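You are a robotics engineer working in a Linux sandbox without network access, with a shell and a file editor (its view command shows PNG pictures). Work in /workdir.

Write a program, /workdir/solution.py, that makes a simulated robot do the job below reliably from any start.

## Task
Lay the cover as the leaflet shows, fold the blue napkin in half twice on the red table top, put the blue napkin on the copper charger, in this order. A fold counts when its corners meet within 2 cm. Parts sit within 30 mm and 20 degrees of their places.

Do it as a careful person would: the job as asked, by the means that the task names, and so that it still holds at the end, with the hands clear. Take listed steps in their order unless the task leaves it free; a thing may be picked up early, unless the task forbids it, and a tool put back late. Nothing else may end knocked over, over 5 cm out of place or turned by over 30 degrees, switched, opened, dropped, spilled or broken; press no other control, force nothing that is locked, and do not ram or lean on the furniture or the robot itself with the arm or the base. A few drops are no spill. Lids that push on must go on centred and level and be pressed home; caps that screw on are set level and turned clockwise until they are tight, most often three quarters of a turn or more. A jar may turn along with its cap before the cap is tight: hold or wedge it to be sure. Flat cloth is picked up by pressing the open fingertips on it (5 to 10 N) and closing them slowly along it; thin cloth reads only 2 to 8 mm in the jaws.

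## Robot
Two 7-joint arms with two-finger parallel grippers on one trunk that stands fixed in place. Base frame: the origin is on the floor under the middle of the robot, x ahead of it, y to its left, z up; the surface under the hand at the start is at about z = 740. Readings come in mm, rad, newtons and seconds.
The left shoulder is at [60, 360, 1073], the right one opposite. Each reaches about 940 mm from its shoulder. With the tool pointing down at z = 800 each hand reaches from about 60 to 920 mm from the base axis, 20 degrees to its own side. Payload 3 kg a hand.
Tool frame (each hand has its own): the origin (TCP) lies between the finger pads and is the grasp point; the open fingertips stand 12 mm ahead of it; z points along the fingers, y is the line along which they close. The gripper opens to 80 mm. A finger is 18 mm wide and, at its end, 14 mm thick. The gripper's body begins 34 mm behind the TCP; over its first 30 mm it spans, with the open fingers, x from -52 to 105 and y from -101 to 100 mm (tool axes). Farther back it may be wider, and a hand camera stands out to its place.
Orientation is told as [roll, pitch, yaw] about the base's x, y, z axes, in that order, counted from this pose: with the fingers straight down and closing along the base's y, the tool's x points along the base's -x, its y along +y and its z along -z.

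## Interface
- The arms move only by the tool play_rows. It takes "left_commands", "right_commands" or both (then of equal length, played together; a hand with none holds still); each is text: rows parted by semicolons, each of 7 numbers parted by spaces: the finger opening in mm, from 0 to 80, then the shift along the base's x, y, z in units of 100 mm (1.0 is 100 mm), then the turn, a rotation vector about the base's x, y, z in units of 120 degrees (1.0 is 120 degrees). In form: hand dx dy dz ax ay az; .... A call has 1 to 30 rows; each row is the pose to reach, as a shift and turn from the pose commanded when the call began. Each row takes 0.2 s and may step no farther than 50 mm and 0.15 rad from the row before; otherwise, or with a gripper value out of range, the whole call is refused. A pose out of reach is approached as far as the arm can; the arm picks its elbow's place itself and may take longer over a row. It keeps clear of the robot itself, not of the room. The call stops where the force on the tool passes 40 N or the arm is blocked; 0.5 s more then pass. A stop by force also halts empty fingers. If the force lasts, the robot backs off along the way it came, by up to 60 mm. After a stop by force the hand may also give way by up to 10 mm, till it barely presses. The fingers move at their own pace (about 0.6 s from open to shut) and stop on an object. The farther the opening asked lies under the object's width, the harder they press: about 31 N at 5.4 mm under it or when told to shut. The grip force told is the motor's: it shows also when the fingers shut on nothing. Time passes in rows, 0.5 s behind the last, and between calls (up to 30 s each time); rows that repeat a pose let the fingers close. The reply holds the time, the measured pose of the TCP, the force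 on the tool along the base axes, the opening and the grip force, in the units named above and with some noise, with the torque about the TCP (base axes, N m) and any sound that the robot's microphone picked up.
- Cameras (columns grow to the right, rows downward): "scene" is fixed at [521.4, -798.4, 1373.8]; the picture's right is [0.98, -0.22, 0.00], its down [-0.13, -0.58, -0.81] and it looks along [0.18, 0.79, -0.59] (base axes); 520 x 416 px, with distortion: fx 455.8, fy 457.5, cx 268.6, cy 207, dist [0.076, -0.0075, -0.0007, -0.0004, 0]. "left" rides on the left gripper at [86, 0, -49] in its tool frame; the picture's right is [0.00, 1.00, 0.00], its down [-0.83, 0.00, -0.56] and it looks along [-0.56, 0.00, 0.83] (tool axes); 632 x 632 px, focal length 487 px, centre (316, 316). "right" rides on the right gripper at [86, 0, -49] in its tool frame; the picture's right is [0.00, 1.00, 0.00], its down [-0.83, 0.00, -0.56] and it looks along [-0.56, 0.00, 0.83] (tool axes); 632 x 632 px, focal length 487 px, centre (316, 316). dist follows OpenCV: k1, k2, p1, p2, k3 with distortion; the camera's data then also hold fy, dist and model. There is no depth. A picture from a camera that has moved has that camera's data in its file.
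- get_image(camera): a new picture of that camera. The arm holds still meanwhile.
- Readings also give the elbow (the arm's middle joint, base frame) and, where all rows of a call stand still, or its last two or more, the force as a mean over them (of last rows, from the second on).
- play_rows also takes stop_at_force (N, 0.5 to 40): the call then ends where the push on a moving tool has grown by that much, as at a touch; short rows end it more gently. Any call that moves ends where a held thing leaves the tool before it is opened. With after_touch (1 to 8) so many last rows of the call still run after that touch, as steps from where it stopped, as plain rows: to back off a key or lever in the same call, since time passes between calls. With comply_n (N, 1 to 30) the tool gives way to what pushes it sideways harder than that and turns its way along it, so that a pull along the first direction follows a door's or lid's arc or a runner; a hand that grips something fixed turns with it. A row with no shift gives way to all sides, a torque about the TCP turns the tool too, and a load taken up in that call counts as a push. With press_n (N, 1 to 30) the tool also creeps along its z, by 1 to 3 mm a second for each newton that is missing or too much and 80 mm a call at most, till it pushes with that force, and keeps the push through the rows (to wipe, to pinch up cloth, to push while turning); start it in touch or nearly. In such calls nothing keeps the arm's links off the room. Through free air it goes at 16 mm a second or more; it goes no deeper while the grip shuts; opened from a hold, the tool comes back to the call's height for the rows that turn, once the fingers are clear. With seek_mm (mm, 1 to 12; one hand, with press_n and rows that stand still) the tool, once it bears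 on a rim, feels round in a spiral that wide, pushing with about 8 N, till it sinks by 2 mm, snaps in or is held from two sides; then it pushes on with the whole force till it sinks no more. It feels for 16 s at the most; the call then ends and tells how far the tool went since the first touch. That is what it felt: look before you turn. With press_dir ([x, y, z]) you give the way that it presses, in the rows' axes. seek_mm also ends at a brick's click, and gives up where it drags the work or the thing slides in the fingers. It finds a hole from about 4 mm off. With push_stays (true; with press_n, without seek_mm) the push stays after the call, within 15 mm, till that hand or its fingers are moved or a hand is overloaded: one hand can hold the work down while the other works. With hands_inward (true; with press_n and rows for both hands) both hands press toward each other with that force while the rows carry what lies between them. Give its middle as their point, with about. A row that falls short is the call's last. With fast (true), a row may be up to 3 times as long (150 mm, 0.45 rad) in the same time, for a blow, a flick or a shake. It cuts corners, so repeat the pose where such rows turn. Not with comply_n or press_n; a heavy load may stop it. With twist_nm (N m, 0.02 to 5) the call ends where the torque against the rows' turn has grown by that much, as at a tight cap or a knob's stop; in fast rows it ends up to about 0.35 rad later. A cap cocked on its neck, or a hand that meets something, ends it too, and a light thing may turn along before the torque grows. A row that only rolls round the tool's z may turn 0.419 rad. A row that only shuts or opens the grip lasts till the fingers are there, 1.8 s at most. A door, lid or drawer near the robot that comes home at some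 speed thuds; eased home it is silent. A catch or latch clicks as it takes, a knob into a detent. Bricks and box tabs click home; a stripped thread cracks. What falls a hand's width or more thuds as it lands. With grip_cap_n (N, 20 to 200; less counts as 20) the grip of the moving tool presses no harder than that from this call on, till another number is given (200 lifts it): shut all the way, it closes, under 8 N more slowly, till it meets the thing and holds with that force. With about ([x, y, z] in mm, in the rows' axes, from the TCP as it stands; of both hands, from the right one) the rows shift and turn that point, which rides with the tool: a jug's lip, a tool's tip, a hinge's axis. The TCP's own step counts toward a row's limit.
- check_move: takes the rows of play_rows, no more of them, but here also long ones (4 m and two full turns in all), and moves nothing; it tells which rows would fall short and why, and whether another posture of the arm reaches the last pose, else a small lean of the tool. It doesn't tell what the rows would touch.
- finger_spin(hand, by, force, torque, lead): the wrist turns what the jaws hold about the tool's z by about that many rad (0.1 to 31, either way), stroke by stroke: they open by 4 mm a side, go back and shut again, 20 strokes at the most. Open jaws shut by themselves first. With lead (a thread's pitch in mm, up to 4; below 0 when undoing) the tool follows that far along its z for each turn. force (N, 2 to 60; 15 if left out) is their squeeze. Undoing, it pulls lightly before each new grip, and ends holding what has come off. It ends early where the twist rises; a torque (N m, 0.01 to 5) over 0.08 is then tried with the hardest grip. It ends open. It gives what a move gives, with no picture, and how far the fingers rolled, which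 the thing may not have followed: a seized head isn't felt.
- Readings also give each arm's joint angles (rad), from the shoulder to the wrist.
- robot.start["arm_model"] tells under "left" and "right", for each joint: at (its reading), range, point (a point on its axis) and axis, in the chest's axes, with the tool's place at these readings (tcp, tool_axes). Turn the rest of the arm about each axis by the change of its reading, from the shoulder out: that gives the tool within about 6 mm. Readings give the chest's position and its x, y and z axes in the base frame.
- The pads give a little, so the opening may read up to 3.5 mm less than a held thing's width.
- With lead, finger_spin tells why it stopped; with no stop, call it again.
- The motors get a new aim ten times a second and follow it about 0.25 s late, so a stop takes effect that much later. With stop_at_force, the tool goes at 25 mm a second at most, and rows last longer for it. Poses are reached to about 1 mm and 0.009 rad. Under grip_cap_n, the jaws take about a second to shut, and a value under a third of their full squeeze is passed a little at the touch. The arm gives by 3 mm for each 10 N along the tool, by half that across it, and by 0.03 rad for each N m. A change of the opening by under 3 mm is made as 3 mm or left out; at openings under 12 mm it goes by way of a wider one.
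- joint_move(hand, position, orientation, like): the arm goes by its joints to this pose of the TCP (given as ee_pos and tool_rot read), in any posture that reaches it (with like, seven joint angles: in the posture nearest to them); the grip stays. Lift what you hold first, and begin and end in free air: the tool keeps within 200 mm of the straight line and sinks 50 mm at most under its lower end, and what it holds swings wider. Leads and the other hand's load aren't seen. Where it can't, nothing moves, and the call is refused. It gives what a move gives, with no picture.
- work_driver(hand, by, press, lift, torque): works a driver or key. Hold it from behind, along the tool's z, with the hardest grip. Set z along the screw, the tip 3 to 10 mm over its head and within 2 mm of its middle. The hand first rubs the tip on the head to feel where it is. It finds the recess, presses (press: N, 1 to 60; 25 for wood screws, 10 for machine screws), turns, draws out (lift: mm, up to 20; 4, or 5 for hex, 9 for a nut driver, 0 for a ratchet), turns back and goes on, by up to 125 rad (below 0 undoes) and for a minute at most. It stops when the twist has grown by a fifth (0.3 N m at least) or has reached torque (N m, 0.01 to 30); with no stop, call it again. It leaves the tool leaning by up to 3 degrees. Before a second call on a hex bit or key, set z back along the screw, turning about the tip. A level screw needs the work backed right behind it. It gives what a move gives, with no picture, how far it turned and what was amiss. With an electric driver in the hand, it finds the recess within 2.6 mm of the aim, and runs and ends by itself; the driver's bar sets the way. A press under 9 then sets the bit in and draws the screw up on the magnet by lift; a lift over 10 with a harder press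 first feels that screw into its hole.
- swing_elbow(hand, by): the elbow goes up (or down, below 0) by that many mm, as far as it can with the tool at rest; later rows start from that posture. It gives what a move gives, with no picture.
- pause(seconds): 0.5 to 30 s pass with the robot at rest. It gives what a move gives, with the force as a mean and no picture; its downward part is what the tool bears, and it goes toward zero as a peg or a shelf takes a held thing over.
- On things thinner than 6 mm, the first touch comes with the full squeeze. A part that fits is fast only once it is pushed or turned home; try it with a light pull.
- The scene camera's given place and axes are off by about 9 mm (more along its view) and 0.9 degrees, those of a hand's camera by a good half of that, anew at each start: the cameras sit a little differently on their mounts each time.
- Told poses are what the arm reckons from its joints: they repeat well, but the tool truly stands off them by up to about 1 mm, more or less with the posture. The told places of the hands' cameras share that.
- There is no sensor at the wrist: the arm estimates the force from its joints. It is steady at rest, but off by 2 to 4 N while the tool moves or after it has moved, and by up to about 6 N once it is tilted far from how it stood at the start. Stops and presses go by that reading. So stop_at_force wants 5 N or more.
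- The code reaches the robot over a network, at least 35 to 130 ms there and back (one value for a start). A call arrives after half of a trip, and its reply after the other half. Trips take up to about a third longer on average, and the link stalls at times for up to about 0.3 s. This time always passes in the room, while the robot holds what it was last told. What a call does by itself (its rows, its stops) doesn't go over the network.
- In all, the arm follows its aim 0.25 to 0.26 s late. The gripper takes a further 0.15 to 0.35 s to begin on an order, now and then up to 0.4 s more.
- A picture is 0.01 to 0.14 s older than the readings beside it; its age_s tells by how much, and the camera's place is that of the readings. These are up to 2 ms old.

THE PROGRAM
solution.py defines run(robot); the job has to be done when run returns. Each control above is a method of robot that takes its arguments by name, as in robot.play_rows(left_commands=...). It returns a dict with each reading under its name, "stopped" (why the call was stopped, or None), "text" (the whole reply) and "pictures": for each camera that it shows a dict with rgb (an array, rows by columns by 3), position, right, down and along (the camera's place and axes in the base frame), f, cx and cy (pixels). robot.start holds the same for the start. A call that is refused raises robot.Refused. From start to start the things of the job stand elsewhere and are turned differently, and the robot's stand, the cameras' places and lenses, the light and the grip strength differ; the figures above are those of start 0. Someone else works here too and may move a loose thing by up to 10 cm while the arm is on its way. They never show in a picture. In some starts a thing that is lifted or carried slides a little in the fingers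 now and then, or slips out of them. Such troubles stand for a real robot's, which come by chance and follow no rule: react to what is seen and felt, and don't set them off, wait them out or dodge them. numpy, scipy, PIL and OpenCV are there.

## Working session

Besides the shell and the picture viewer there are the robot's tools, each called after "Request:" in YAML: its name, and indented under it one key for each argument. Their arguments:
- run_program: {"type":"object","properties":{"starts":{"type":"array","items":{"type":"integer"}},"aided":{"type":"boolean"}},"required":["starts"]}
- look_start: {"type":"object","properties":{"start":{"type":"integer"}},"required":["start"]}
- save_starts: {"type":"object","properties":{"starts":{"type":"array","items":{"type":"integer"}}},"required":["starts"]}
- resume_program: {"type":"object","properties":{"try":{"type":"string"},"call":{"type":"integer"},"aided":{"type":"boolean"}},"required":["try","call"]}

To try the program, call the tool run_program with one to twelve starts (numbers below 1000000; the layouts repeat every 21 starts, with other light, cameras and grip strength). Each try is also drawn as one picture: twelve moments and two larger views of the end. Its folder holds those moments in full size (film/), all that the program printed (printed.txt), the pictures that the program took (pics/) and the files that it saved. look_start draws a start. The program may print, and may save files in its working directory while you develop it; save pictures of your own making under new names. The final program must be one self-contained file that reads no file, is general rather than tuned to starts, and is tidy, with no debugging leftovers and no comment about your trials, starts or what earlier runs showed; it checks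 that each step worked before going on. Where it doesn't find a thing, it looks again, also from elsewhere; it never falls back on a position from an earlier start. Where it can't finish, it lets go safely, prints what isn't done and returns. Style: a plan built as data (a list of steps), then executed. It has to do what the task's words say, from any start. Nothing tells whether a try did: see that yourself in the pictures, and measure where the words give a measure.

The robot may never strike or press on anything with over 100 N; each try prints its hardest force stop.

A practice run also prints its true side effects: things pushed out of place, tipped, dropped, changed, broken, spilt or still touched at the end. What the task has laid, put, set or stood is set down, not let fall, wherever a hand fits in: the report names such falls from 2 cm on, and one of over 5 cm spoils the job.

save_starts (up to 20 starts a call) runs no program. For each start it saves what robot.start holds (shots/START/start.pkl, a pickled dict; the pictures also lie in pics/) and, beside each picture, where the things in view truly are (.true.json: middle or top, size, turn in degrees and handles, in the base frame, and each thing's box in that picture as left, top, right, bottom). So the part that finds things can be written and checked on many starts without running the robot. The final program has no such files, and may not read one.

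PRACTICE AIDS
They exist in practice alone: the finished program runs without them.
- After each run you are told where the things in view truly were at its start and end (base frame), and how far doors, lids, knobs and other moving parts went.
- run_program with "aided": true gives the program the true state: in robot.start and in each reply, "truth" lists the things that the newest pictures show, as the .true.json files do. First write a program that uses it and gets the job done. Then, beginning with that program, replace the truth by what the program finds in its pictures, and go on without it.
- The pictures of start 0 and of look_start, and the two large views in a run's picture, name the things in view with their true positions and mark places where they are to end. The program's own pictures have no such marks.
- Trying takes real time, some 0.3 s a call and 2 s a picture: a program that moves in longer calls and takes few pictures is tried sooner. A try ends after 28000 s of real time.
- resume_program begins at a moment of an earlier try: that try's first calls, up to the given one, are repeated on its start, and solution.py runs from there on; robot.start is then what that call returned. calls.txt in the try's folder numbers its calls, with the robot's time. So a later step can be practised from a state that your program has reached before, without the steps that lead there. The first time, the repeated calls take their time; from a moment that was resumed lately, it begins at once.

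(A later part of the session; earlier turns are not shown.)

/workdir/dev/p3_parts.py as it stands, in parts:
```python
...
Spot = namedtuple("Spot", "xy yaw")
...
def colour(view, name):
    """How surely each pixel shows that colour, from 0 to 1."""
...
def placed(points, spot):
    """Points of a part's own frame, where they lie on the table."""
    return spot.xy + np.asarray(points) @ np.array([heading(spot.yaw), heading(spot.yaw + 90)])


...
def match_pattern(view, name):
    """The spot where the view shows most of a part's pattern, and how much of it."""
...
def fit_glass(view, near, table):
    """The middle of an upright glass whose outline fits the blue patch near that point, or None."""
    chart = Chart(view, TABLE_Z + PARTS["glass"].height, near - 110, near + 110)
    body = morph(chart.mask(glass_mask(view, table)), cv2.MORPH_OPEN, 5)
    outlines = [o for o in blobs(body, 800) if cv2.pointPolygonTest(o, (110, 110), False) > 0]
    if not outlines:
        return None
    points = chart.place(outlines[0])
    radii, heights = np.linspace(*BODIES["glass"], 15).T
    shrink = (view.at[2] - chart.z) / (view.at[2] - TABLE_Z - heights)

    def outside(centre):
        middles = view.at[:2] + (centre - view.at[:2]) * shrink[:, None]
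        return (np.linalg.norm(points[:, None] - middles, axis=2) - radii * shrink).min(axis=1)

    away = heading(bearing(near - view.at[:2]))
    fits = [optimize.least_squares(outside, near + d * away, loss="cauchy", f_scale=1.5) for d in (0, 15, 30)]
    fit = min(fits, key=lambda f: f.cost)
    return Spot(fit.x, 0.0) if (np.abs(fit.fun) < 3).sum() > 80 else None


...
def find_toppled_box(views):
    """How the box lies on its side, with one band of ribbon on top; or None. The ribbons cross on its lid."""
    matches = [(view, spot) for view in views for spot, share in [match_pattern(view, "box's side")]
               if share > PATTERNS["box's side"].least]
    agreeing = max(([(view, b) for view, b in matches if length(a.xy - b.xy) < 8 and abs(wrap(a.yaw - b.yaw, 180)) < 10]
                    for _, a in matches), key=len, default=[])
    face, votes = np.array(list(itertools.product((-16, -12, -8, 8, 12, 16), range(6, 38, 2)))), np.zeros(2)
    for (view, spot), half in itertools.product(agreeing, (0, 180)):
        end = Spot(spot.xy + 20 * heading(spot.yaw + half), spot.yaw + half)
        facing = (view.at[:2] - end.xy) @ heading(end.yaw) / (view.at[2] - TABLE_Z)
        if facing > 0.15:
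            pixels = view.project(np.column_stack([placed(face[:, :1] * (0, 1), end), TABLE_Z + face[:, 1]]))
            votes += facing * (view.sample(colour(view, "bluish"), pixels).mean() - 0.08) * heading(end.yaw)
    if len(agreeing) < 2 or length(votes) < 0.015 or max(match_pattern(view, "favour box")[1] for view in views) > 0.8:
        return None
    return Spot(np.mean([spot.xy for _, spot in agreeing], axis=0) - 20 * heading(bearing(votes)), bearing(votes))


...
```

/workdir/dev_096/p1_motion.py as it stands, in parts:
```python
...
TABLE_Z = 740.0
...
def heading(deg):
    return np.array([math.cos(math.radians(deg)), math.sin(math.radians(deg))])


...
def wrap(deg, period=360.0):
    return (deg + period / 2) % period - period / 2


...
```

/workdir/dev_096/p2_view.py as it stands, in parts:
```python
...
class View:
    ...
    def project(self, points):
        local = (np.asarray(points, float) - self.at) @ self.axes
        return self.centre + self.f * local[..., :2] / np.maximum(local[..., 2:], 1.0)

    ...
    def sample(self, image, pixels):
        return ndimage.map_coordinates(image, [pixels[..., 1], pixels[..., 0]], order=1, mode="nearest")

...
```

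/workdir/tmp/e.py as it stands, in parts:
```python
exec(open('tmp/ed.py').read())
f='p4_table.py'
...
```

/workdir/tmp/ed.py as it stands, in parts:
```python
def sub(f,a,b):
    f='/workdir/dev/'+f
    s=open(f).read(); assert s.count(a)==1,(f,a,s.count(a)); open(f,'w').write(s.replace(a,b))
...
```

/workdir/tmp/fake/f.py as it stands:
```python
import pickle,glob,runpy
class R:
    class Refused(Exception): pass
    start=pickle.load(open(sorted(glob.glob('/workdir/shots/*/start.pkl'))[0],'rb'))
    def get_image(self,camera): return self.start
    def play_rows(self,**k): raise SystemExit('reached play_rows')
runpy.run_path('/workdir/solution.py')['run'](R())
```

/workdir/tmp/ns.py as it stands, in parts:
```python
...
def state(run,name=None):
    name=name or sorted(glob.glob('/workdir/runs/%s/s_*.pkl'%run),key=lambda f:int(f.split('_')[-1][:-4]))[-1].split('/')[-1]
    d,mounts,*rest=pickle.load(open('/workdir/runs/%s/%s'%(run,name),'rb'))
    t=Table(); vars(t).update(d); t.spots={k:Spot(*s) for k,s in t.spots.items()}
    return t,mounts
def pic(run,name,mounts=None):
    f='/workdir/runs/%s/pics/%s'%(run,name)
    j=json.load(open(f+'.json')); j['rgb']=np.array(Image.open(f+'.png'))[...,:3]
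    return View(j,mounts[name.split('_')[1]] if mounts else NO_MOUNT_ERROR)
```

View /workdir/tmp/a.png

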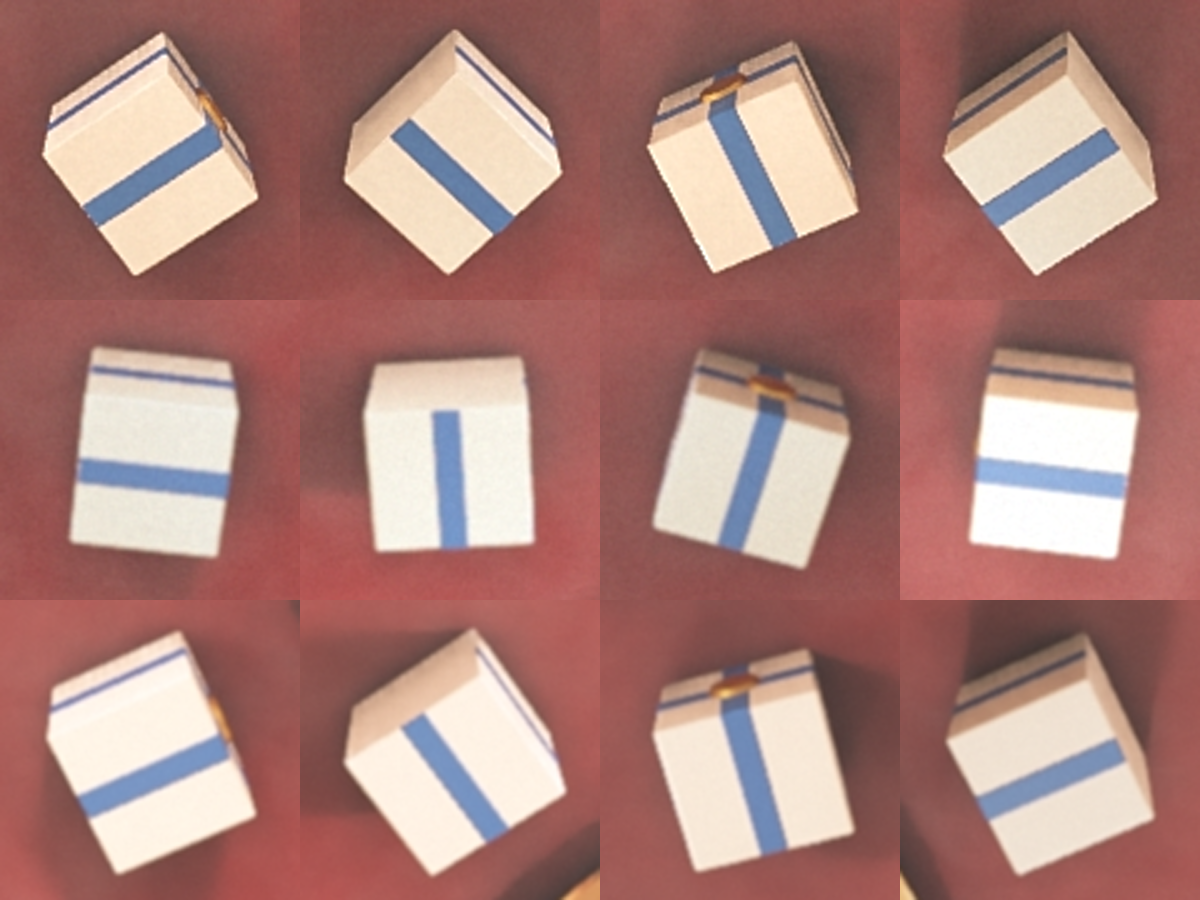

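```bash
cd /workdir; sed -n 1,60p dev/p2_view.py | cut -c1-160; grep -n "def colour" -A32 dev/*.py | grep -v old | cut -c1-170; cat > tmp/t22.py <<'E'
exec(open('/workdir/tmp/ns.py').read())
import sys
for run,g in (('099_start10601',['071_right','074_right','076_right','080_right']),('099_start10600',['131_right','133_right','135_right','139_right']),('099_start10602',['146_right','148_right','150_right','154_right']),('098_start10538',['199_right','201_right','194_right','197_right','220_right','222_right','213_right','215_right','218_right'])):
    t,m=state(run)
    V=[pic(run,f,m) for f in g]
    face=np.array(list(itertools.product(range(10, 36),(-15, -12, -9, 9, 12, 15))))
    for view,f in zip(V,g):
        spot,share=match_pattern(view,"box's side")
        for half in (0,180):
            end = Spot(spot.xy + 20 * heading(spot.yaw + half), spot.yaw + half)
            facing = (view.at[:2] - end.xy) @ heading(end.yaw) / (view.at[2] - TABLE_Z)
            pixels = view.project(np.column_stack([placed(face[:, 1:] * (0, 1), end), TABLE_Z + face[:, 0]]))
            if facing>0.12:
                rgb=view.rgb.astype(np.float32)
                r=view.sample(rgb[...,0].copy(),pixels).reshape(-1,6).mean(axis=1)
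                print('  ',run,f,int(wrap(end.yaw)),'%.2f'%facing,'%.2f'%(1-r.min()/np.median(r)))
E
python3 tmp/t22.py
```

```text
# ---------------------------------------------------------------- pictures

CHARGER_RADIUS, CHARGER_RIM_Z, CHARGER_WELL_Z = 150.0, 754.5, 745.0
NO_MOUNT_ERROR = np.zeros(6)


class View:
    """A hand camera's picture, with the correction found for that camera's mount."""

    def __init__(self, picture, mount=NO_MOUNT_ERROR):
        self.told_at = np.array(picture["position"], float)
        told = np.array([picture["right"], picture["down"], picture["along"]], float).T
        self.told_axes = Rotation.from_matrix(told).as_matrix()
        self.f, self.centre = picture["f"], np.array([picture["cx"], picture["cy"]]) - 0.5
        self.rgb = cv2.GaussianBlur(picture["rgb"].astype(np.float32), (0, 0), 0.8)
        red, green, blue = np.moveaxis(self.rgb + 4.0, 2, 0)
        self.green = np.log(green / red)        # the table is far below 0, white is 0
        self.blue = np.log(blue / green)        # gold is below 0, blue things above
        self.light = self.rgb.mean(axis=2)
        self.shape = self.light.shape
        self.cutlery = np.zeros(self.shape, np.uint8)       # where it is known to lie; its shine passes for white
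        self.remount(mount)

    def remount(self, mount):
        self.at = self.told_at + self.told_axes @ mount[:3]
        self.axes = self.told_axes @ Rotation.from_rotvec(mount[3:], degrees=True).as_matrix()
        return self

    def project(self, points):
        local = (np.asarray(points, float) - self.at) @ self.axes
        return self.centre + self.f * local[..., :2] / np.maximum(local[..., 2:], 1.0)

    def rays(self, pixels):
        flat = (np.asarray(pixels, float) - self.centre) / self.f
        return np.concatenate([flat, np.ones_like(flat[..., :1])], axis=-1) @ self.axes.T

    def ground(self, pixels, z):
        """Where these pixels' rays meet the level plane at that height."""
        rays = self.rays(pixels)
        return self.at[:2] + rays[..., :2] * (z - self.at[2]) / np.minimum(rays[..., 2:], -0.02)

    def clear(self, pixels, margin=4):
        """Whether pixels lie in the picture and off the two corners that the open fingers fill."""
        height, width = self.shape
        u, v = pixels[..., 0], pixels[..., 1]
        inside = (u >= margin) & (u < width - margin) & (v >= margin) & (v < height - margin)
        return inside & ((v < 0.70 * height) | (np.abs(u - width / 2) < 0.23 * width))

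    def sample(self, image, pixels):
        return ndimage.map_coordinates(image, [pixels[..., 1], pixels[..., 0]], order=1, mode="nearest")

    def off_table(self):
        return (self.green > -0.26) | (self.blue < -0.14) | (self.blue > 0.12)

    def copper(self):
        return (self.blue < -0.17) & (self.green > -0.55) & (self.green < 0.0)


def with_z(xy, z):
--
dev/p3_parts.py:73:def colour(view, name):
dev/p3_parts.py-74-    """How surely each pixel shows that colour, from 0 to 1."""
dev/p3_parts.py-75-    def above(values, level, softness=0.04):
dev/p3_parts.py-76-        return np.clip(0.5 + (values - level) / (2 * softness), 0, 1)
dev/p3_parts.py-77-
dev/p3_parts.py-78-    def surroundings(values):
dev/p3_parts.py-79-        reach = min(round(45 * view.f / (view.at[2] - TABLE_Z)), 100)
dev/p3_parts.py-80-        return cv2.medianBlur(np.clip(160 + 200 * values, 0, 255).astype(np.uint8), 2 * reach + 1) / 200 - 0.8
dev/p3_parts.py-81-
dev/p3_parts.py-83-        round_green, round_blue = surroundings(green), surroundings(blue)
dev/p3_parts.py-84-        on_copper = above(blue - round_blue, 0.06) * above(green - round_green, 0.02, 0.02)
dev/p3_parts.py-85-        on_table = np.maximum(above(green, -0.24) * above(-blue, 0.0, 0.02) * bright, above(-blue, 0.21))
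dev/p3_parts.py-86-        return np.where(round_blue < -0.17, on_copper, on_table)
dev/p3_parts.py-87-
dev/p3_parts.py-88-    green, blue = view.green, view.blue
dev/p3_parts.py-89-    bright = above(view.light, 1.15 * np.median(view.light[~view.off_table()]), 8.0)
dev/p3_parts.py-90-    return {
dev/p3_parts.py-92-        "pale": lambda: above(green, -0.32) * above(-blue, -0.02) * bright,
dev/p3_parts.py-93-        "white": lambda: above(green, -0.15) * above(blue, -0.22, 0.02) * above(-blue, -0.07) * bright * (view.cutlery == 0),
dev/p3_parts.py-94-        "paper": lambda: above(green, -0.1) * above(blue, -0.08) * above(-blue, -0.09, 0.02) * bright,
dev/p3_parts.py-95-        "bluish": lambda: above(green, -0.12) * above(blue, 0.05),
dev/p3_parts.py-96-        "cobalt": lambda: above(green, -0.12) * np.maximum(above(blue, 0.28), above(blue, 0.15) * (1 - bright)),
dev/p3_parts.py-97-    }[name]()
dev/p3_parts.py-98-
dev/p3_parts.py-99-
dev/p3_parts.py-100-def placed(points, spot):
dev/p3_parts.py-101-    """Points of a part's own frame, where they lie on the table."""
dev/p3_parts.py-102-    return spot.xy + np.asarray(points) @ np.array([heading(spot.yaw), heading(spot.yaw + 90)])
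dev/p3_parts.py-103-
dev/p3_parts.py-104-
dev/p3_parts.py-105-def outline_in(view, name, spot):
   099_start10601 074_right -60 0.21 0.09
   099_start10601 076_right 119 0.22 0.35
   099_start10601 080_right -60 0.16 0.06
   099_start10600 133_right -97 0.31 0.03
   099_start10600 135_right 82 0.28 0.26
   099_start10602 148_right -65 0.26 0.07
   099_start10602 150_right 114 0.25 0.31
   098_start10538 201_right -77 0.59 0.58
   098_start10538 194_right -77 0.27 0.45
   098_start10538 197_right 102 0.28 0.12
   098_start10538 220_right -180 0.60 0.07
   098_start10538 213_right 179 0.37 0.03
   098_start10538 215_right -179 0.15 0.04
   098_start10538 218_right -179 0.28 0.07
```

```bash
cd /workdir; python3 - <<'E'
exec(open('tmp/ed.py').read())
sub('p3_parts.py','''    face, votes = np.array(list(itertools.product((-16, -12, -8, 8, 12, 16), range(6, 38, 2)))), np.zeros(2)
''','''    face, votes = np.array(list(itertools.product(range(10, 36), (-15, -12, -9, 9, 12, 15)))), np.zeros(2)
''')
sub('p3_parts.py','''            pixels = view.project(np.column_stack([placed(face[:, :1] * (0, 1), end), TABLE_Z + face[:, 1]]))
            votes += facing * (view.sample(colour(view, "bluish"), pixels).mean() - 0.08) * heading(end.yaw)
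''','''            pixels = view.project(np.column_stack([placed(face * (0, 1), end), TABLE_Z + face[:, 0]]))
            red = view.sample(view.rgb[..., 0], pixels).reshape(-1, 6).mean(axis=1)
            votes += facing * (0.83 - red.min() / np.median(red)) * heading(end.yaw)
''')
sub('p3_parts.py','''or None. The ribbons cross on its lid."""''','''or None.
    Of the two ends of that band, the lid has a dark stripe across it and the bottom has none."""''')
E
./mk2.sh p9_job.py; cat > tmp/t22.py <<'E'
exec(open('/workdir/tmp/ns.py').read())
for run,g in (('099_start10601',['071_right','074_right','076_right','080_right']),('099_start10600',['131_right','133_right','135_right','139_right']),('099_start10602',['146_right','148_right','150_right','154_right']),('098_start10538',['199_right','201_right']),('098_start10538',['213_right','215_right','218_right'])):
    t,m=state(run)
    print(run,find_toppled_box([pic(run,f,m) for f in g]))
E
python3 tmp/t22.py; cd tmp/fake; python3 f.py | tail -2; cd /workdir; cp -r dev dev_100; wc -l solution.py; cat dev/p9_job.py; cat dev/spy.py | head -80; cat dev/full.py
```

```text
2291 ../solution.py
099_start10601 Spot(xy=array([ 816.7, -490.5]), yaw=119.77335524049707)
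099_start10600 Spot(xy=array([ 767.2, -396.8]), yaw=82.12257984112273)
099_start10602 Spot(xy=array([ 775. , -369.7]), yaw=114.47643042590346)
098_start10538 Spot(xy=array([ 790.2, -123. ]), yaw=-77.20956720464505)
098_start10538 Spot(xy=array([ 788.3, -128. ]), yaw=-0.05506049232640116)
2291 solution.py


# ---------------------------------------------------------------- the job

# Each action checks its own result. After a trouble, release frees the hands and the step is tried again;
# if what earlier steps did is undone, the plan goes back to the step named by redo.
Step = namedtuple("Step", "what action release attempts redo", defaults=[None])


def make_plan(place):
    cover, napkin, spread = Cover(place), Napkin(place), "spread the napkin"
    return [
        Step("look the table over", place.survey, cover.release, 3),
        *(Step("lay the " + name, functools.partial(cover.lay, name), cover.release, 4) for name in COVER),
        Step(spread, napkin.spread, napkin.release, 12),
        Step("check the cover before folding", cover.check, cover.release, 3),
        Step("fold the napkin in half", napkin.first_fold, napkin.release, 6, spread),
        Step("fold it in half again", napkin.second_fold, napkin.release, 6, spread),
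        Step("turn its open side to the edge", napkin.turn_round, napkin.release, 4, spread),
        Step("put the napkin on the charger", napkin.serve, napkin.release, 5, spread),
        Step("check the cover at the end", cover.check, cover.release, 3),
        Step("take the hands away", place.withdraw, cover.release, 3),
    ]


def attempt(what, action):
    """Runs an action; returns the trouble that it met, or None. Whatever that is, the hands still have to let go."""
    try:
        action()
    except Exception as trouble:
        print("%s: %s" % (what, trouble))
        return trouble
    return None


def execute(plan):
    """Returns the steps that are not done."""
    index, failures = 0, Counter()
    while index < len(plan):
        step = plan[index]
        trouble = attempt(step.what, step.action)
        if trouble is None:
            index += 1
            continue
        attempt("let go", step.release)
        failures[step.what] += 1
        if isinstance(trouble, Undone) and step.redo:
            index = [earlier.what for earlier in plan].index(step.redo)
        if failures[step.what] >= step.attempts:
            break
    return plan[index:]


def run(robot):
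    place = Workplace(robot)
    undone = execute(make_plan(place))
    if undone:
        attempt("take the hands away", place.withdraw)
        print("Not done: " + "; ".join(step.what for step in undone[:-1] or undone))
    else:
        print("The cover is laid, and the napkin lies folded on the charger.")


import os, pickle
np.set_printoptions(precision=0, suppress=True, linewidth=200)
def truth_of(w, cams=('scene', 'left', 'right')):
    for cam in cams:
        for t in w.arms.robot.get_image(camera=cam).get('truth', []):
            if t['name'] == 'blue napkin': return t
def nap(w, tag=''):
    t = truth_of(w)
    if t is None: return print('   ', tag, 'no truth')
    c = np.array(t['own_corners']); l = np.hstack([w.table.local(c[:, :2]), c[:, 2:] - 740])
    D = [[length(a - b) for a in c] for b in c]
    print('    T %.0f' % w.arms.reply['clock'], tag, np.rint(l).astype(int).tolist(), 'open', t['lies_open'], 'top', int(t['top_z'] - 740), 'sides', [int(D[i][i - 1]) for i in range(4)], 'max', int(np.max(D)), flush=True)
def wrapm(obj, name, before=None, after=None):
    f = getattr(obj, name)
    def g(*a, **k):
        if before: before(*a, **k)
        r = f(*a, **k)
        if after: after(r, *a, **k)
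        return r
    setattr(obj, name, g)
def I(a): return np.rint(np.asarray(a, float)).astype(int).tolist()
def spy(w, n, aided=True):
    g = w.arms
    def stop(s, paths, *a, **o):
        if s and 'stop_at_force' not in o:
            print('   STOP', g.reply['clock'], s, [l[:160] for l in g.reply['text'].split('\n') if 'reach' in l or 'clear' in l or 'short' in l], {h: (I(g.measured(h)), I(p[-1]), I(g.reply[h + '_elbow'])) for h, p in paths.items()}, flush=True)
    wrapm(g, 'play', after=stop)
    wrapm(g, 'can_play', after=lambda r, p: print('   can', r, [I(g.reply[h + '_elbow']) for h in HANDS], '' if r else g.robot.check_move(**{hand + "_commands": "; ".join(g.row(hand, g.opening[hand], q) for q in path[:30]) for hand, path in p.items()})['text'][:700].replace('\n', ' | '), flush=True))
    T = (lambda tag: nap(w, tag)) if aided else (lambda tag: None)
    def looked(sh, *a, **k):
        s = sh.sheet(); print('  look %.0f' % g.reply['clock'], I(s.corners), 'size %.0f %.0f turn %.0f miss %s fill %.2f' % (*s[1:4], I(s[4]), s[5]), flush=True); T('')
    wrapm(n, 'look', after=looked)
    wrapm(n, 'corners_near', after=lambda r, h, *a: print('  corners', h, [(I(c.at), int(c.inward), int(c.angle), c.legs, round(c.shading, 2)) for c in r], flush=True))
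    wrapm(n.hands, 'pinch', after=lambda r, h, *a: print('  pinch', h, r, I([*a[0].at, a[0].yaw]), g.width(h), n.hands.empty[h], flush=True))
    wrapm(n.hands, 'tauten', after=lambda r: (print('  taut %.0f' % r, I(n.hands.points())), T('')))
    def sc(c, t): print('  scoop', I(c)); T('before')
    wrapm(n.hands, 'scoop', before=sc, after=lambda r, c, t: print('   widths', n.hands.last, r, flush=True))
    wrapm(g, 'play', after=lambda *a, **k: g.opening['left'] == 0 and setattr(n.hands, 'last', [g.width(h) for h in HANDS]))
    wrapm(n, 'drag_end', before=lambda c, s: print('  drag', I(s)), after=lambda *a: T('dragged'))
    wrapm(n.hands, 'let_go', before=lambda *a: (print('  let go', I(n.hands.points()), [g.width(h) for h in HANDS]), T('held')))
    wrapm(n.hands, 'open_wide', before=lambda *a: (print('  open', I(n.hands.points()), [g.width(h) for h in HANDS], [I(g.aim[h][3:]) for h in HANDS]), T('held')))
    def glanced(sh, h, at, yaw, d, *a):
        if d > 300: print('  glance', h, 'area %.2f' % (sh.area / NAPKIN ** 2), 'len', I(length(sh.tips(HEAD)[0] - HEAD)), [(I(c.at), c.legs, round(c.shading, 2)) for c in sh.corners()], flush=True); T('')
    wrapm(n, 'glance', after=glanced)
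    forces = []
    wrapm(g, 'play', after=lambda *a, **k: forces.append(round(float((g.force('right') - g.force('left'))[1] / 2), 1)))
    wrapm(n.hands, 'tauten', before=lambda: forces.clear(), after=lambda r: print('  forces', forces[:2], forces[-7:]))
    for way in ('take_hem', 'take_corners', 'take_askew'): wrapm(n, way, after=lambda r, s, way=way: print('  ' + way, r, 'area %.2f' % (s.area / NAPKIN ** 2), flush=True))
    wrapm(n, 'free_corners', after=lambda *a: T('free'))
    nc = Shape.end_corner
    def near(self, e, *a):
        r = nc(self, e, *a); print('    end', I(r), 'expected', I(e), flush=True); return r
    Shape.end_corner = near
LAID = {13: '015_start13', 15: '015_start15', 17: '015_start17'}
START = int(os.getcwd().split('start')[-1]) if 'start' in os.getcwd() else 0
RUN = int(os.getcwd().split('/')[-1].split('_')[0]) if os.getcwd().split('/')[-1][:1].isdigit() else 0
def resumed(robot, fresh=False):
    w = Workplace(robot)
    d, w.mounts = pickle.load(open('/workdir/runs/%s/laid.pkl' % LAID[START], 'rb'))
    vars(w.table).update(d); w.table.spots = {n: Spot(*s) for n, s in w.table.spots.items()}
    w.table.cloth[:] = False
    if fresh: w.find_edge(); print('edge', w.table.edge, w.table.ahead, w.table.charger)
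    else: w.table.edge, w.table.ahead = 450 - w.table.charger[0], 0.0
    n = Napkin(w); spy(w, n)
    return w, n


class Counting:
    def __init__(self, robot):
        self._r, self.n, self.start, self.Refused = robot, 0, robot.start, robot.Refused
    def __getattr__(self, name):
        f = getattr(self._r, name)
        def g(**k):
            self.n += 1
            return f(**k)
        return g
def dump(w, n, name):
    pickle.dump((vars(w.table) | {'spots': {k: tuple(s) for k, s in w.table.spots.items()}}, w.mounts, n.middle, n.hands.empty, n.open_side), open(name, 'wb'))
def load(w, n, name):
    d, w.mounts, n.middle, n.hands.empty, n.open_side = pickle.load(open(name, 'rb'))
    vars(w.table).update(d); w.table.spots = {k: Spot(*s) for k, s in w.table.spots.items()}
def spy_cover(w, c):
    def tr(name, t):
        a = w.table.spots[name]; way = c.carrying_way(name, t)
        print('  %.0f %s %s c%d %s->%s lift %s' % (w.arms.reply['clock'], name, t.hand, t.cost, I([*a.xy, a.yaw]), I([*t.goal.xy, t.goal.yaw]), I([p[2] - t.pick.pose[2] for p in way[::3]])), flush=True)
    wrapm(c, 'transfer', before=tr)
    wrapm(c, 'pull', before=lambda name, t: print('  %.0f pull' % w.arms.reply['clock'], name, w.table.spots[name], I(t.start), I(t.end)))
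def spied(robot, state=None, first=0, last=None, once=False, echo=False):
    aided = 'truth' in robot.start
    robot = Counting(robot)
    w = Workplace(robot)
    plan = make_plan(w)
    n, c = plan[6].action.__self__, plan[7].action.__self__
    if state: load(w, n, state)
    spy(w, n, aided); spy_cover(w, c)
    log = []
    qf = open('q.txt', 'w')
    def traced(r, *a, **k):
        g = w.arms
        print(robot.n, '%.0f' % g.reply['clock'], *[(I(g.measured(h)), np.round(g.reply[h + '_joint angles'], 1).tolist()) for h in HANDS], (r or '')[:30], file=qf, flush=True)
    wrapm(w.arms, 'play', after=traced); wrapm(w.arms, 'swing_to', after=traced); wrapm(w.arms, 'raise_elbow', after=traced)
    def wrapped(i, step):
        def f():
            name = 's_%d.pkl' % robot.n
            dump(w, n, name)
            print('== %d %s  call %d T %.0f' % (i, step.what, robot.n, w.arms.reply['clock']), flush=True)
            try: step.action()
            except Exception as e:
                if not isinstance(e, Trouble): import traceback; traceback.print_exc(file=__import__('sys').stdout); log.append('EXC')
                log.append('%d@%.0f %s' % (i, w.arms.reply['clock'], str(e)[:70])); raise
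            if aided and i in (8, 9, 10, 11):
                t = truth_of(w)
                if t:
                    k = np.array(t['own_corners']); D = np.linalg.norm(k[:, None] - k, axis=2)
                    log.append('F%d %s' % (i - 7, I(np.sort(D, axis=1)[:, 1].max()) if i == 8 else I(D.max())))
        return step._replace(action=f)
    steps = [wrapped(i, s) for i, s in enumerate(plan)]
    if first: steps = [s._replace(action=(lambda s=s, done=[]: s.action() if done else done.append(1))) if i < first else s for i, s in enumerate(steps)]
    if once: steps = [s._replace(attempts=1) if i >= 6 else s for i, s in enumerate(steps)]
    import traceback, sys, io
    out = open('log.txt', 'w'); so = sys.stdout; sys.stdout = out
    try:
        undone = execute(steps[:last])
    except Exception:
        traceback.print_exc(file=out); undone = ['crash']; log.append(traceback.format_exc()[-400:])
    sys.stdout = so; out.close()
    if echo: print(open('log.txt').read()[-1750:])
    print('UNDONE' if undone else 'DONE', log)
reached play_rows
```

```bash
cd /workdir; sed -n 1,400p solution.py
```

```text
import contextlib
import functools
import itertools
import math
from collections import Counter, namedtuple

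import cv2
import numpy as np
from scipy import ndimage, optimize
from scipy.spatial.transform import Rotation

# ---------------------------------------------------------------- the robot

HANDS = ("left", "right")
OTHER = {"left": "right", "right": "left"}
SIDE = {"left": 1.0, "right": -1.0}
TABLE_Z = 740.0
TIP = 12.0                      # the fingertips stand this far ahead of the TCP
TOUCH_Z = TABLE_Z + TIP         # TCP height at which they meet the table
ARM_REACH = 712.0               # shoulder to wrist centre, a little short of stretched
WRIST_BACK, WRIST_SIDE = 207.0, 88.0
FINGERS_DOWN = np.diag([-1.0, 1.0, -1.0])
CAMERA_AT = np.array([86.0, 0.0, -49.0])
CAMERA_LEAN = 34.2
PLAIN_POSTURE = [0.0, -0.4, 0.0, 2.6, 0.0, 0.9, 0.0]


class Trouble(Exception):
    """A step went wrong in a way that another attempt may mend."""


def heading(deg):
    return np.array([math.cos(math.radians(deg)), math.sin(math.radians(deg))])


def bearing(v):
    return math.degrees(math.atan2(v[1], v[0]))


def wrap(deg, period=360.0):
    return (deg + period / 2) % period - period / 2


def length(v):
    return float(np.linalg.norm(v))


def pose(xy, z, yaw=0.0, pitch=0.0, roll=0.0):
    """A tool pose: x, y, z in mm, then roll, pitch, yaw in degrees."""
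    return np.array([xy[0], xy[1], z, roll, pitch, yaw], float)


def raised(p, dz):
    return p + [0, 0, dz, 0, 0, 0]


def at_height(p, z):
    return raised(p, z - p[2])


def turn_of(p):
    return Rotation.from_euler("xyz", p[3:], degrees=True)


def tool_axes(p):
    (sr, sp, sy), (cr, cp, cy) = np.sin(np.radians(p[3:])), np.cos(np.radians(p[3:]))
    turn = np.array([[cy * cp, cy * sp * sr - sy * cr, cy * sp * cr + sy * sr],
                     [sy * cp, sy * sp * sr + cy * cr, sy * sp * cr - cy * sr],
                     [-sp, cp * sr, cp * cr]])
    return turn @ FINGERS_DOWN


def shoulder(hand):
    return np.array([60.0, 360.0 * SIDE[hand], 1073.0])


def wrist_twist(hand, p):
    """The tool's yaw against the arm's own direction, counted the way the wrist turns farther."""
    twist = -SIDE[hand] * (p[5] - bearing(p[:2] - shoulder(hand)[:2]))
    return 45.0 + wrap(twist - 45.0)


def unwound(hand, p):
    """The same pose, its yaw written so that blends stay inside the wrist's range."""
    q = p.copy()
    q[5] = bearing(p[:2] - shoulder(hand)[:2]) - SIDE[hand] * wrist_twist(hand, p)
    return q


def stretch(hand, p):
    """Distance from the shoulder to the wrist centre at this tool pose."""
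    along = tool_axes(p)[:, 2]
    v = p[:3] - WRIST_BACK * along - shoulder(hand)
    axial = v @ along
    return math.hypot(axial, length(v - axial * along) - WRIST_SIDE)


def reachable(hand, p):
    return stretch(hand, p) <= ARM_REACH and -105.0 <= wrist_twist(hand, p) <= 198.0


def within_reach(hand, p):
    """The pose, moved toward the shoulder if it lies too far out."""
    p = p.copy()
    while stretch(hand, p) > ARM_REACH + 1.0:
        p[:2] += 2.0 * heading(bearing(shoulder(hand)[:2] - p[:2]))
    return p


def drawn_in(hand, poses, leg=40.0):
    """The path through these poses in short legs, bent toward the shoulder where it would leave the reach."""
    path = [poses[0]]
    for a, b in zip(poses, poses[1:]):
        legs = math.ceil(max(length((b - a)[:3]) / leg, np.abs(b - a)[3:].sum() / 7.5))
        path += [within_reach(hand, p) for p in np.linspace(a, b, legs + 1)[1:]]
    return path


def viewpoint(target, distance, yaw, pitch):
    """The tool pose from which its camera looks at a point from that far."""
    p = pose((0, 0), 0, yaw, pitch)
    axes = tool_axes(p)
    lean = math.radians(CAMERA_LEAN)
    sight = axes @ [-math.sin(lean), 0.0, math.cos(lean)]
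    p[:3] = np.asarray(target, float) - distance * sight - axes @ CAMERA_AT
    return p


class Arms:
    """Absolute tool paths on top of the robot's relative rows."""

    def __init__(self, robot):
        self.robot = robot
        self.reply = robot.start
        self.aim = {h: self.measured(h) for h in HANDS}
        self.opening = {h: min(80.0, self.width(h)) for h in HANDS}
        self.pressed = set()        # hands whose aim a press has shifted

    def measured(self, hand):
        angles = np.degrees(self.reply[hand + "_tool_rot"])
        return unwound(hand, np.concatenate([self.reply[hand + "_ee_pos"], angles]))

    def width(self, hand):
        return self.reply[hand + "_width"]

    def force(self, hand):
        return np.array(self.reply[hand + "_wrist_force"])

    def arrived(self, hand, p, within=2.0):
        here = self.measured(hand)
        turn = math.degrees((turn_of(here) * turn_of(p).inv()).magnitude())
        return length(here[:3] - p[:3]) <= within and turn <= within / 2

    def play(self, paths, openings=None, **options):
        """Plays one pose a row for each hand, with one opening or one a row; returns why it stopped, if it did."""
        rows = max(len(path) for path in paths.values())
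        openings = {hand: np.broadcast_to((openings or {}).get(hand, self.opening[hand]), rows) for hand in paths}
        for first in range(0, rows, 30):
            commands = {}
            for hand, path in paths.items():
                part = list(zip(openings[hand], list(path) + [path[-1]] * rows))[first:first + 30]
                commands[hand + "_commands"] = "; ".join(self.row(hand, *row) for row in part)
                self.opening[hand], self.aim[hand] = part[-1][0], part[-1][1].copy()
            self.reply = self.robot.play_rows(**commands, **options)
            stopped = self.reply["stopped"]
            if "out of reach" in self.reply["text"] or not ("press_n" in options or all(
                    self.arrived(hand, self.aim[hand], 9.0) for hand in paths)):
                stopped = stopped or "fell short"
            for hand in paths:
                if stopped or "press_n" in options or hand in self.pressed:
                    self.aim[hand] = self.measured(hand)
            self.pressed = self.pressed | set(paths) if "press_n" in options else self.pressed - set(paths)
            if stopped:
                return stopped
        return None

    def can_play(self, paths):
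        """Whether the arms, from their present postures, can follow these rows."""
        commands = {hand + "_commands": "; ".join(self.row(hand, self.opening[hand], p) for p in path[:30])
                    for hand, path in paths.items()}
        return "fall short" not in self.robot.check_move(**commands)["text"]

    def row(self, hand, opening, p):
        shift = (p[:3] - self.aim[hand][:3]) / 100.0
        turn = (turn_of(p) * turn_of(self.aim[hand]).inv()).as_rotvec() / math.radians(120.0)
        return " ".join("%.5f" % v for v in (opening, *shift, *turn))

    def paths(self, *goals, step=45.0):
        """Rows through a series of {hand: pose}, the hands keeping pace with each other."""
        here = {hand: self.aim[hand] for goal in goals for hand in goal}
        paths = {hand: [] for hand in here}
        for goal in goals:
            there = {h: unwound(h, goal[h]) if h in goal else here[h] for h in here}
            rows = max(math.ceil(max(length((there[h] - here[h])[:3]) / step,
                                     np.abs(there[h] - here[h])[3:].sum() / 8.0, 1.0)) for h in here)
            for hand in here:
                paths[hand] += list(np.linspace(here[hand], there[hand], rows + 1)[1:])
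            here = there
        return paths

    def move(self, hand, *poses, opening=None, step=45.0, **options):
        openings = None if opening is None else {hand: opening}
        return self.play(self.paths(*({hand: p} for p in poses), step=step), openings, **options)

    def grip(self, hand, opening, rows=1, **options):
        return self.play({hand: [self.aim[hand]] * rows}, {hand: opening}, **options)

    def wound_up(self, hand):
        return np.abs(self.reply[hand + "_joint angles"][:5:2]).max() > 0.6

    def swing_to(self, hand, p):
        """Goes to a pose by the joints, into a plain posture."""
        with contextlib.suppress(self.robot.Refused):
            self.reply = self.robot.joint_move(hand=hand, position=p[:3].tolist(), like=PLAIN_POSTURE,
                                               orientation=np.radians(wrap(p[3:])).tolist())
            self.aim[hand] = self.measured(hand)

    def raise_elbow(self, hand):
        """Brings up an elbow that has swung out sideways, where it would run the shoulder into its stop."""
        if abs(self.reply[hand + "_joint angles"][2]) > 0.6:
            with contextlib.suppress(self.robot.Refused):
                self.reply = self.robot.swing_elbow(hand=hand, by=200)

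    def picture(self, camera):
        return self.robot.get_image(camera=camera)["pictures"][camera]


# ---------------------------------------------------------------- pictures

CHARGER_RADIUS, CHARGER_RIM_Z, CHARGER_WELL_Z = 150.0, 754.5, 745.0
NO_MOUNT_ERROR = np.zeros(6)


class View:
    """A hand camera's picture, with the correction found for that camera's mount."""

    def __init__(self, picture, mount=NO_MOUNT_ERROR):
        self.told_at = np.array(picture["position"], float)
        told = np.array([picture["right"], picture["down"], picture["along"]], float).T
        self.told_axes = Rotation.from_matrix(told).as_matrix()
        self.f, self.centre = picture["f"], np.array([picture["cx"], picture["cy"]]) - 0.5
        self.rgb = cv2.GaussianBlur(picture["rgb"].astype(np.float32), (0, 0), 0.8)
        red, green, blue = np.moveaxis(self.rgb + 4.0, 2, 0)
        self.green = np.log(green / red)        # the table is far below 0, white is 0
        self.blue = np.log(blue / green)        # gold is below 0, blue things above
        self.light = self.rgb.mean(axis=2)
        self.shape = self.light.shape
        self.cutlery = np.zeros(self.shape, np.uint8)       # where it is known to lie; its shine passes for white
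        self.remount(mount)

    def remount(self, mount):
        self.at = self.told_at + self.told_axes @ mount[:3]
        self.axes = self.told_axes @ Rotation.from_rotvec(mount[3:], degrees=True).as_matrix()
        return self

    def project(self, points):
        local = (np.asarray(points, float) - self.at) @ self.axes
        return self.centre + self.f * local[..., :2] / np.maximum(local[..., 2:], 1.0)

    def rays(self, pixels):
        flat = (np.asarray(pixels, float) - self.centre) / self.f
        return np.concatenate([flat, np.ones_like(flat[..., :1])], axis=-1) @ self.axes.T

    def ground(self, pixels, z):
        """Where these pixels' rays meet the level plane at that height."""
        rays = self.rays(pixels)
        return self.at[:2] + rays[..., :2] * (z - self.at[2]) / np.minimum(rays[..., 2:], -0.02)

    def clear(self, pixels, margin=4):
        """Whether pixels lie in the picture and off the two corners that the open fingers fill."""
        height, width = self.shape
        u, v = pixels[..., 0], pixels[..., 1]
        inside = (u >= margin) & (u < width - margin) & (v >= margin) & (v < height - margin)
        return inside & ((v < 0.70 * height) | (np.abs(u - width / 2) < 0.23 * width))

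    def sample(self, image, pixels):
        return ndimage.map_coordinates(image, [pixels[..., 1], pixels[..., 0]], order=1, mode="nearest")

    def off_table(self):
        return (self.green > -0.26) | (self.blue < -0.14) | (self.blue > 0.12)

    def copper(self):
        return (self.blue < -0.17) & (self.green > -0.55) & (self.green < 0.0)


def with_z(xy, z):
    xy = np.asarray(xy, float)
    return np.concatenate([xy, np.full_like(xy[..., :1], z)], axis=-1)


def circle(centre, radius, count=24):
    angles = np.linspace(0, 2 * math.pi, count, endpoint=False)
    return np.asarray(centre)[:2] + radius * np.stack([np.cos(angles), np.sin(angles)], axis=1)


def blobs(mask, least):
    """Outlines of a mask's connected parts of at least that many pixels, the largest first."""
    outlines, _ = cv2.findContours(mask.astype(np.uint8), cv2.RETR_EXTERNAL, cv2.CHAIN_APPROX_NONE)
    outlines = [o[:, 0] for o in outlines if cv2.contourArea(o) >= least]
    return sorted(outlines, key=cv2.contourArea, reverse=True)


def largest(mask):
    """A mask's largest connected part."""
    labels, _ = ndimage.label(mask)
    return labels == 1 + np.bincount(labels.ravel(), minlength=2)[1:].argmax()


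def morph(mask, operation, size):
    kernel = cv2.getStructuringElement(cv2.MORPH_ELLIPSE, (size, size))
    return cv2.morphologyEx(mask.astype(np.uint8), operation, kernel) > 0


def find_charger(view):
    """The charger's middle and pixels on its rim, or None."""
    for outline in blobs(morph(view.copper(), cv2.MORPH_OPEN, 5), 8000)[:2]:
        points = view.ground(outline[view.clear(outline)], CHARGER_RIM_Z)
        if len(points) < 200:
            continue
        inside = view.ground(outline.mean(axis=0), CHARGER_RIM_Z)
        fit = optimize.least_squares(lambda c: np.linalg.norm(points - c, axis=1) - CHARGER_RADIUS,
                                     inside, loss="cauchy", f_scale=4.0)
        rim = rim_pixels(view, fit.x)
        if len(rim) >= 50 and np.median(np.abs(fit.fun)) < 6.0:
            return fit.x, rim
    return None


def rim_pixels(view, centre):
    """Sub-pixel points where the copper gives way to the table, sought along radii."""
    radii = np.arange(CHARGER_RADIUS - 14, CHARGER_RADIUS + 18, 0.25)
    spokes = view.project(with_z(np.stack([circle(centre, r, 180) for r in radii], axis=1), CHARGER_RIM_Z))
    spokes = spokes[view.clear(spokes).all(axis=1)]
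    greens, found = view.rgb[..., 1], []
    metal = view.off_table() & (greens > np.median(greens[~view.off_table()]))      # the rim's shadow is darker
    for spoke, green, covered in zip(spokes, view.sample(greens, spokes), view.sample(metal.astype(float), spokes)):
        if covered[:8].min() < 0.5 or covered[-24:].max() > 0.5:
            continue
        last = np.flatnonzero(covered > 0.5)[-1]
        near = np.arange(max(last - 12, 1), last + 12)
        found.append(spoke[near[np.argmax(green[near - 1] - green[near + 1])]])
    return np.array(found).reshape(-1, 2)


def fit_mount(sightings, centre):
    """The mount error that makes several views of the rim agree; also the rim's middle and misfit."""
    prior = np.array([5.0, 5.0, 5.0, 0.5, 0.5, 0.5])

    def misfit(x):
        errors = [np.linalg.norm(view.remount(x[:6]).ground(rim, CHARGER_RIM_Z) - x[6:], axis=1) - CHARGER_RADIUS
                  for view, rim in sightings]
        return np.concatenate(errors + [2.0 * x[:6] / prior])

    fit = optimize.least_squares(misfit, np.concatenate([NO_MOUNT_ERROR, centre]), loss="soft_l1", f_scale=1.0)
    return fit.x[:6], fit.x[6:], float(np.median(np.abs(fit.fun[:-6])))


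class Chart:
    """A view redrawn from straight above on a level plane, a pixel to the mm: rows x, columns y."""

    def __init__(self, view, z, low=None, high=None):
        if low is None:
            height, width = view.shape
            seen = view.ground([[0, 0], [width, 0], [0, height], [width, height]], z)
            low = np.maximum(seen.min(axis=0), (330, -800))
            high = np.minimum(seen.max(axis=0), (1060, 800))
        self.view, self.z, self.origin = view, z, np.floor(low)
        size = np.maximum(np.ceil(high) - self.origin, 80).astype(int)
        self.points = self.origin + np.moveaxis(np.indices(size), 0, 2)
        self.pixels = view.project(with_z(self.points, z)).astype(np.float32)
        steep = np.linalg.norm(self.points - view.at[:2], axis=2) < 1.9 * (view.at[2] - z)
        self.seen = view.clear(self.pixels) & steep

    def draw(self, image):
        return cv2.remap(image.astype(np.float32), self.pixels, None, cv2.INTER_LINEAR,
                         borderMode=cv2.BORDER_REPLICATE)

    def mask(self, mask):
        return (self.draw(mask) > 0.5) & self.seen

    def place(self, outline):
        """Base coordinates of an outline's (column, row) points."""
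        return self.origin + np.asarray(outline, float)[..., ::-1]

    def value(self, image, xy):
        where = np.moveaxis(np.asarray(xy, float) - self.origin, -1, 0)
        return ndimage.map_coordinates(np.asarray(image, np.float32), where, order=1, mode="constant")


# ---------------------------------------------------------------- the parts of the cover

Spot = namedtuple("Spot", "xy yaw")
Part = namedtuple("Part", "height width grip_z symmetry outline")
# A mark is a colour that a part shows (weight above 0) or lacks (below 0) at points of its own frame.
Mark = namedtuple("Mark", "colour points weight")
Pattern = namedtuple("Pattern", "z marks least symmetry")

HANDLE = [(-90, 3), (-83, 6.5), (-68, 7), (-40, 5.5), (0, 3.5), (14, 3.2)]
FORK_PROFILE = np.array(HANDLE + [(23, 5), (35, 10.5), (48, 11), (90, 10)])
SPOON_PROFILE = np.array(HANDLE + [(31, 3.5), (36, 11), (46, 17), (60, 19.5), (74, 17), (84, 11), (89, 3)])
```

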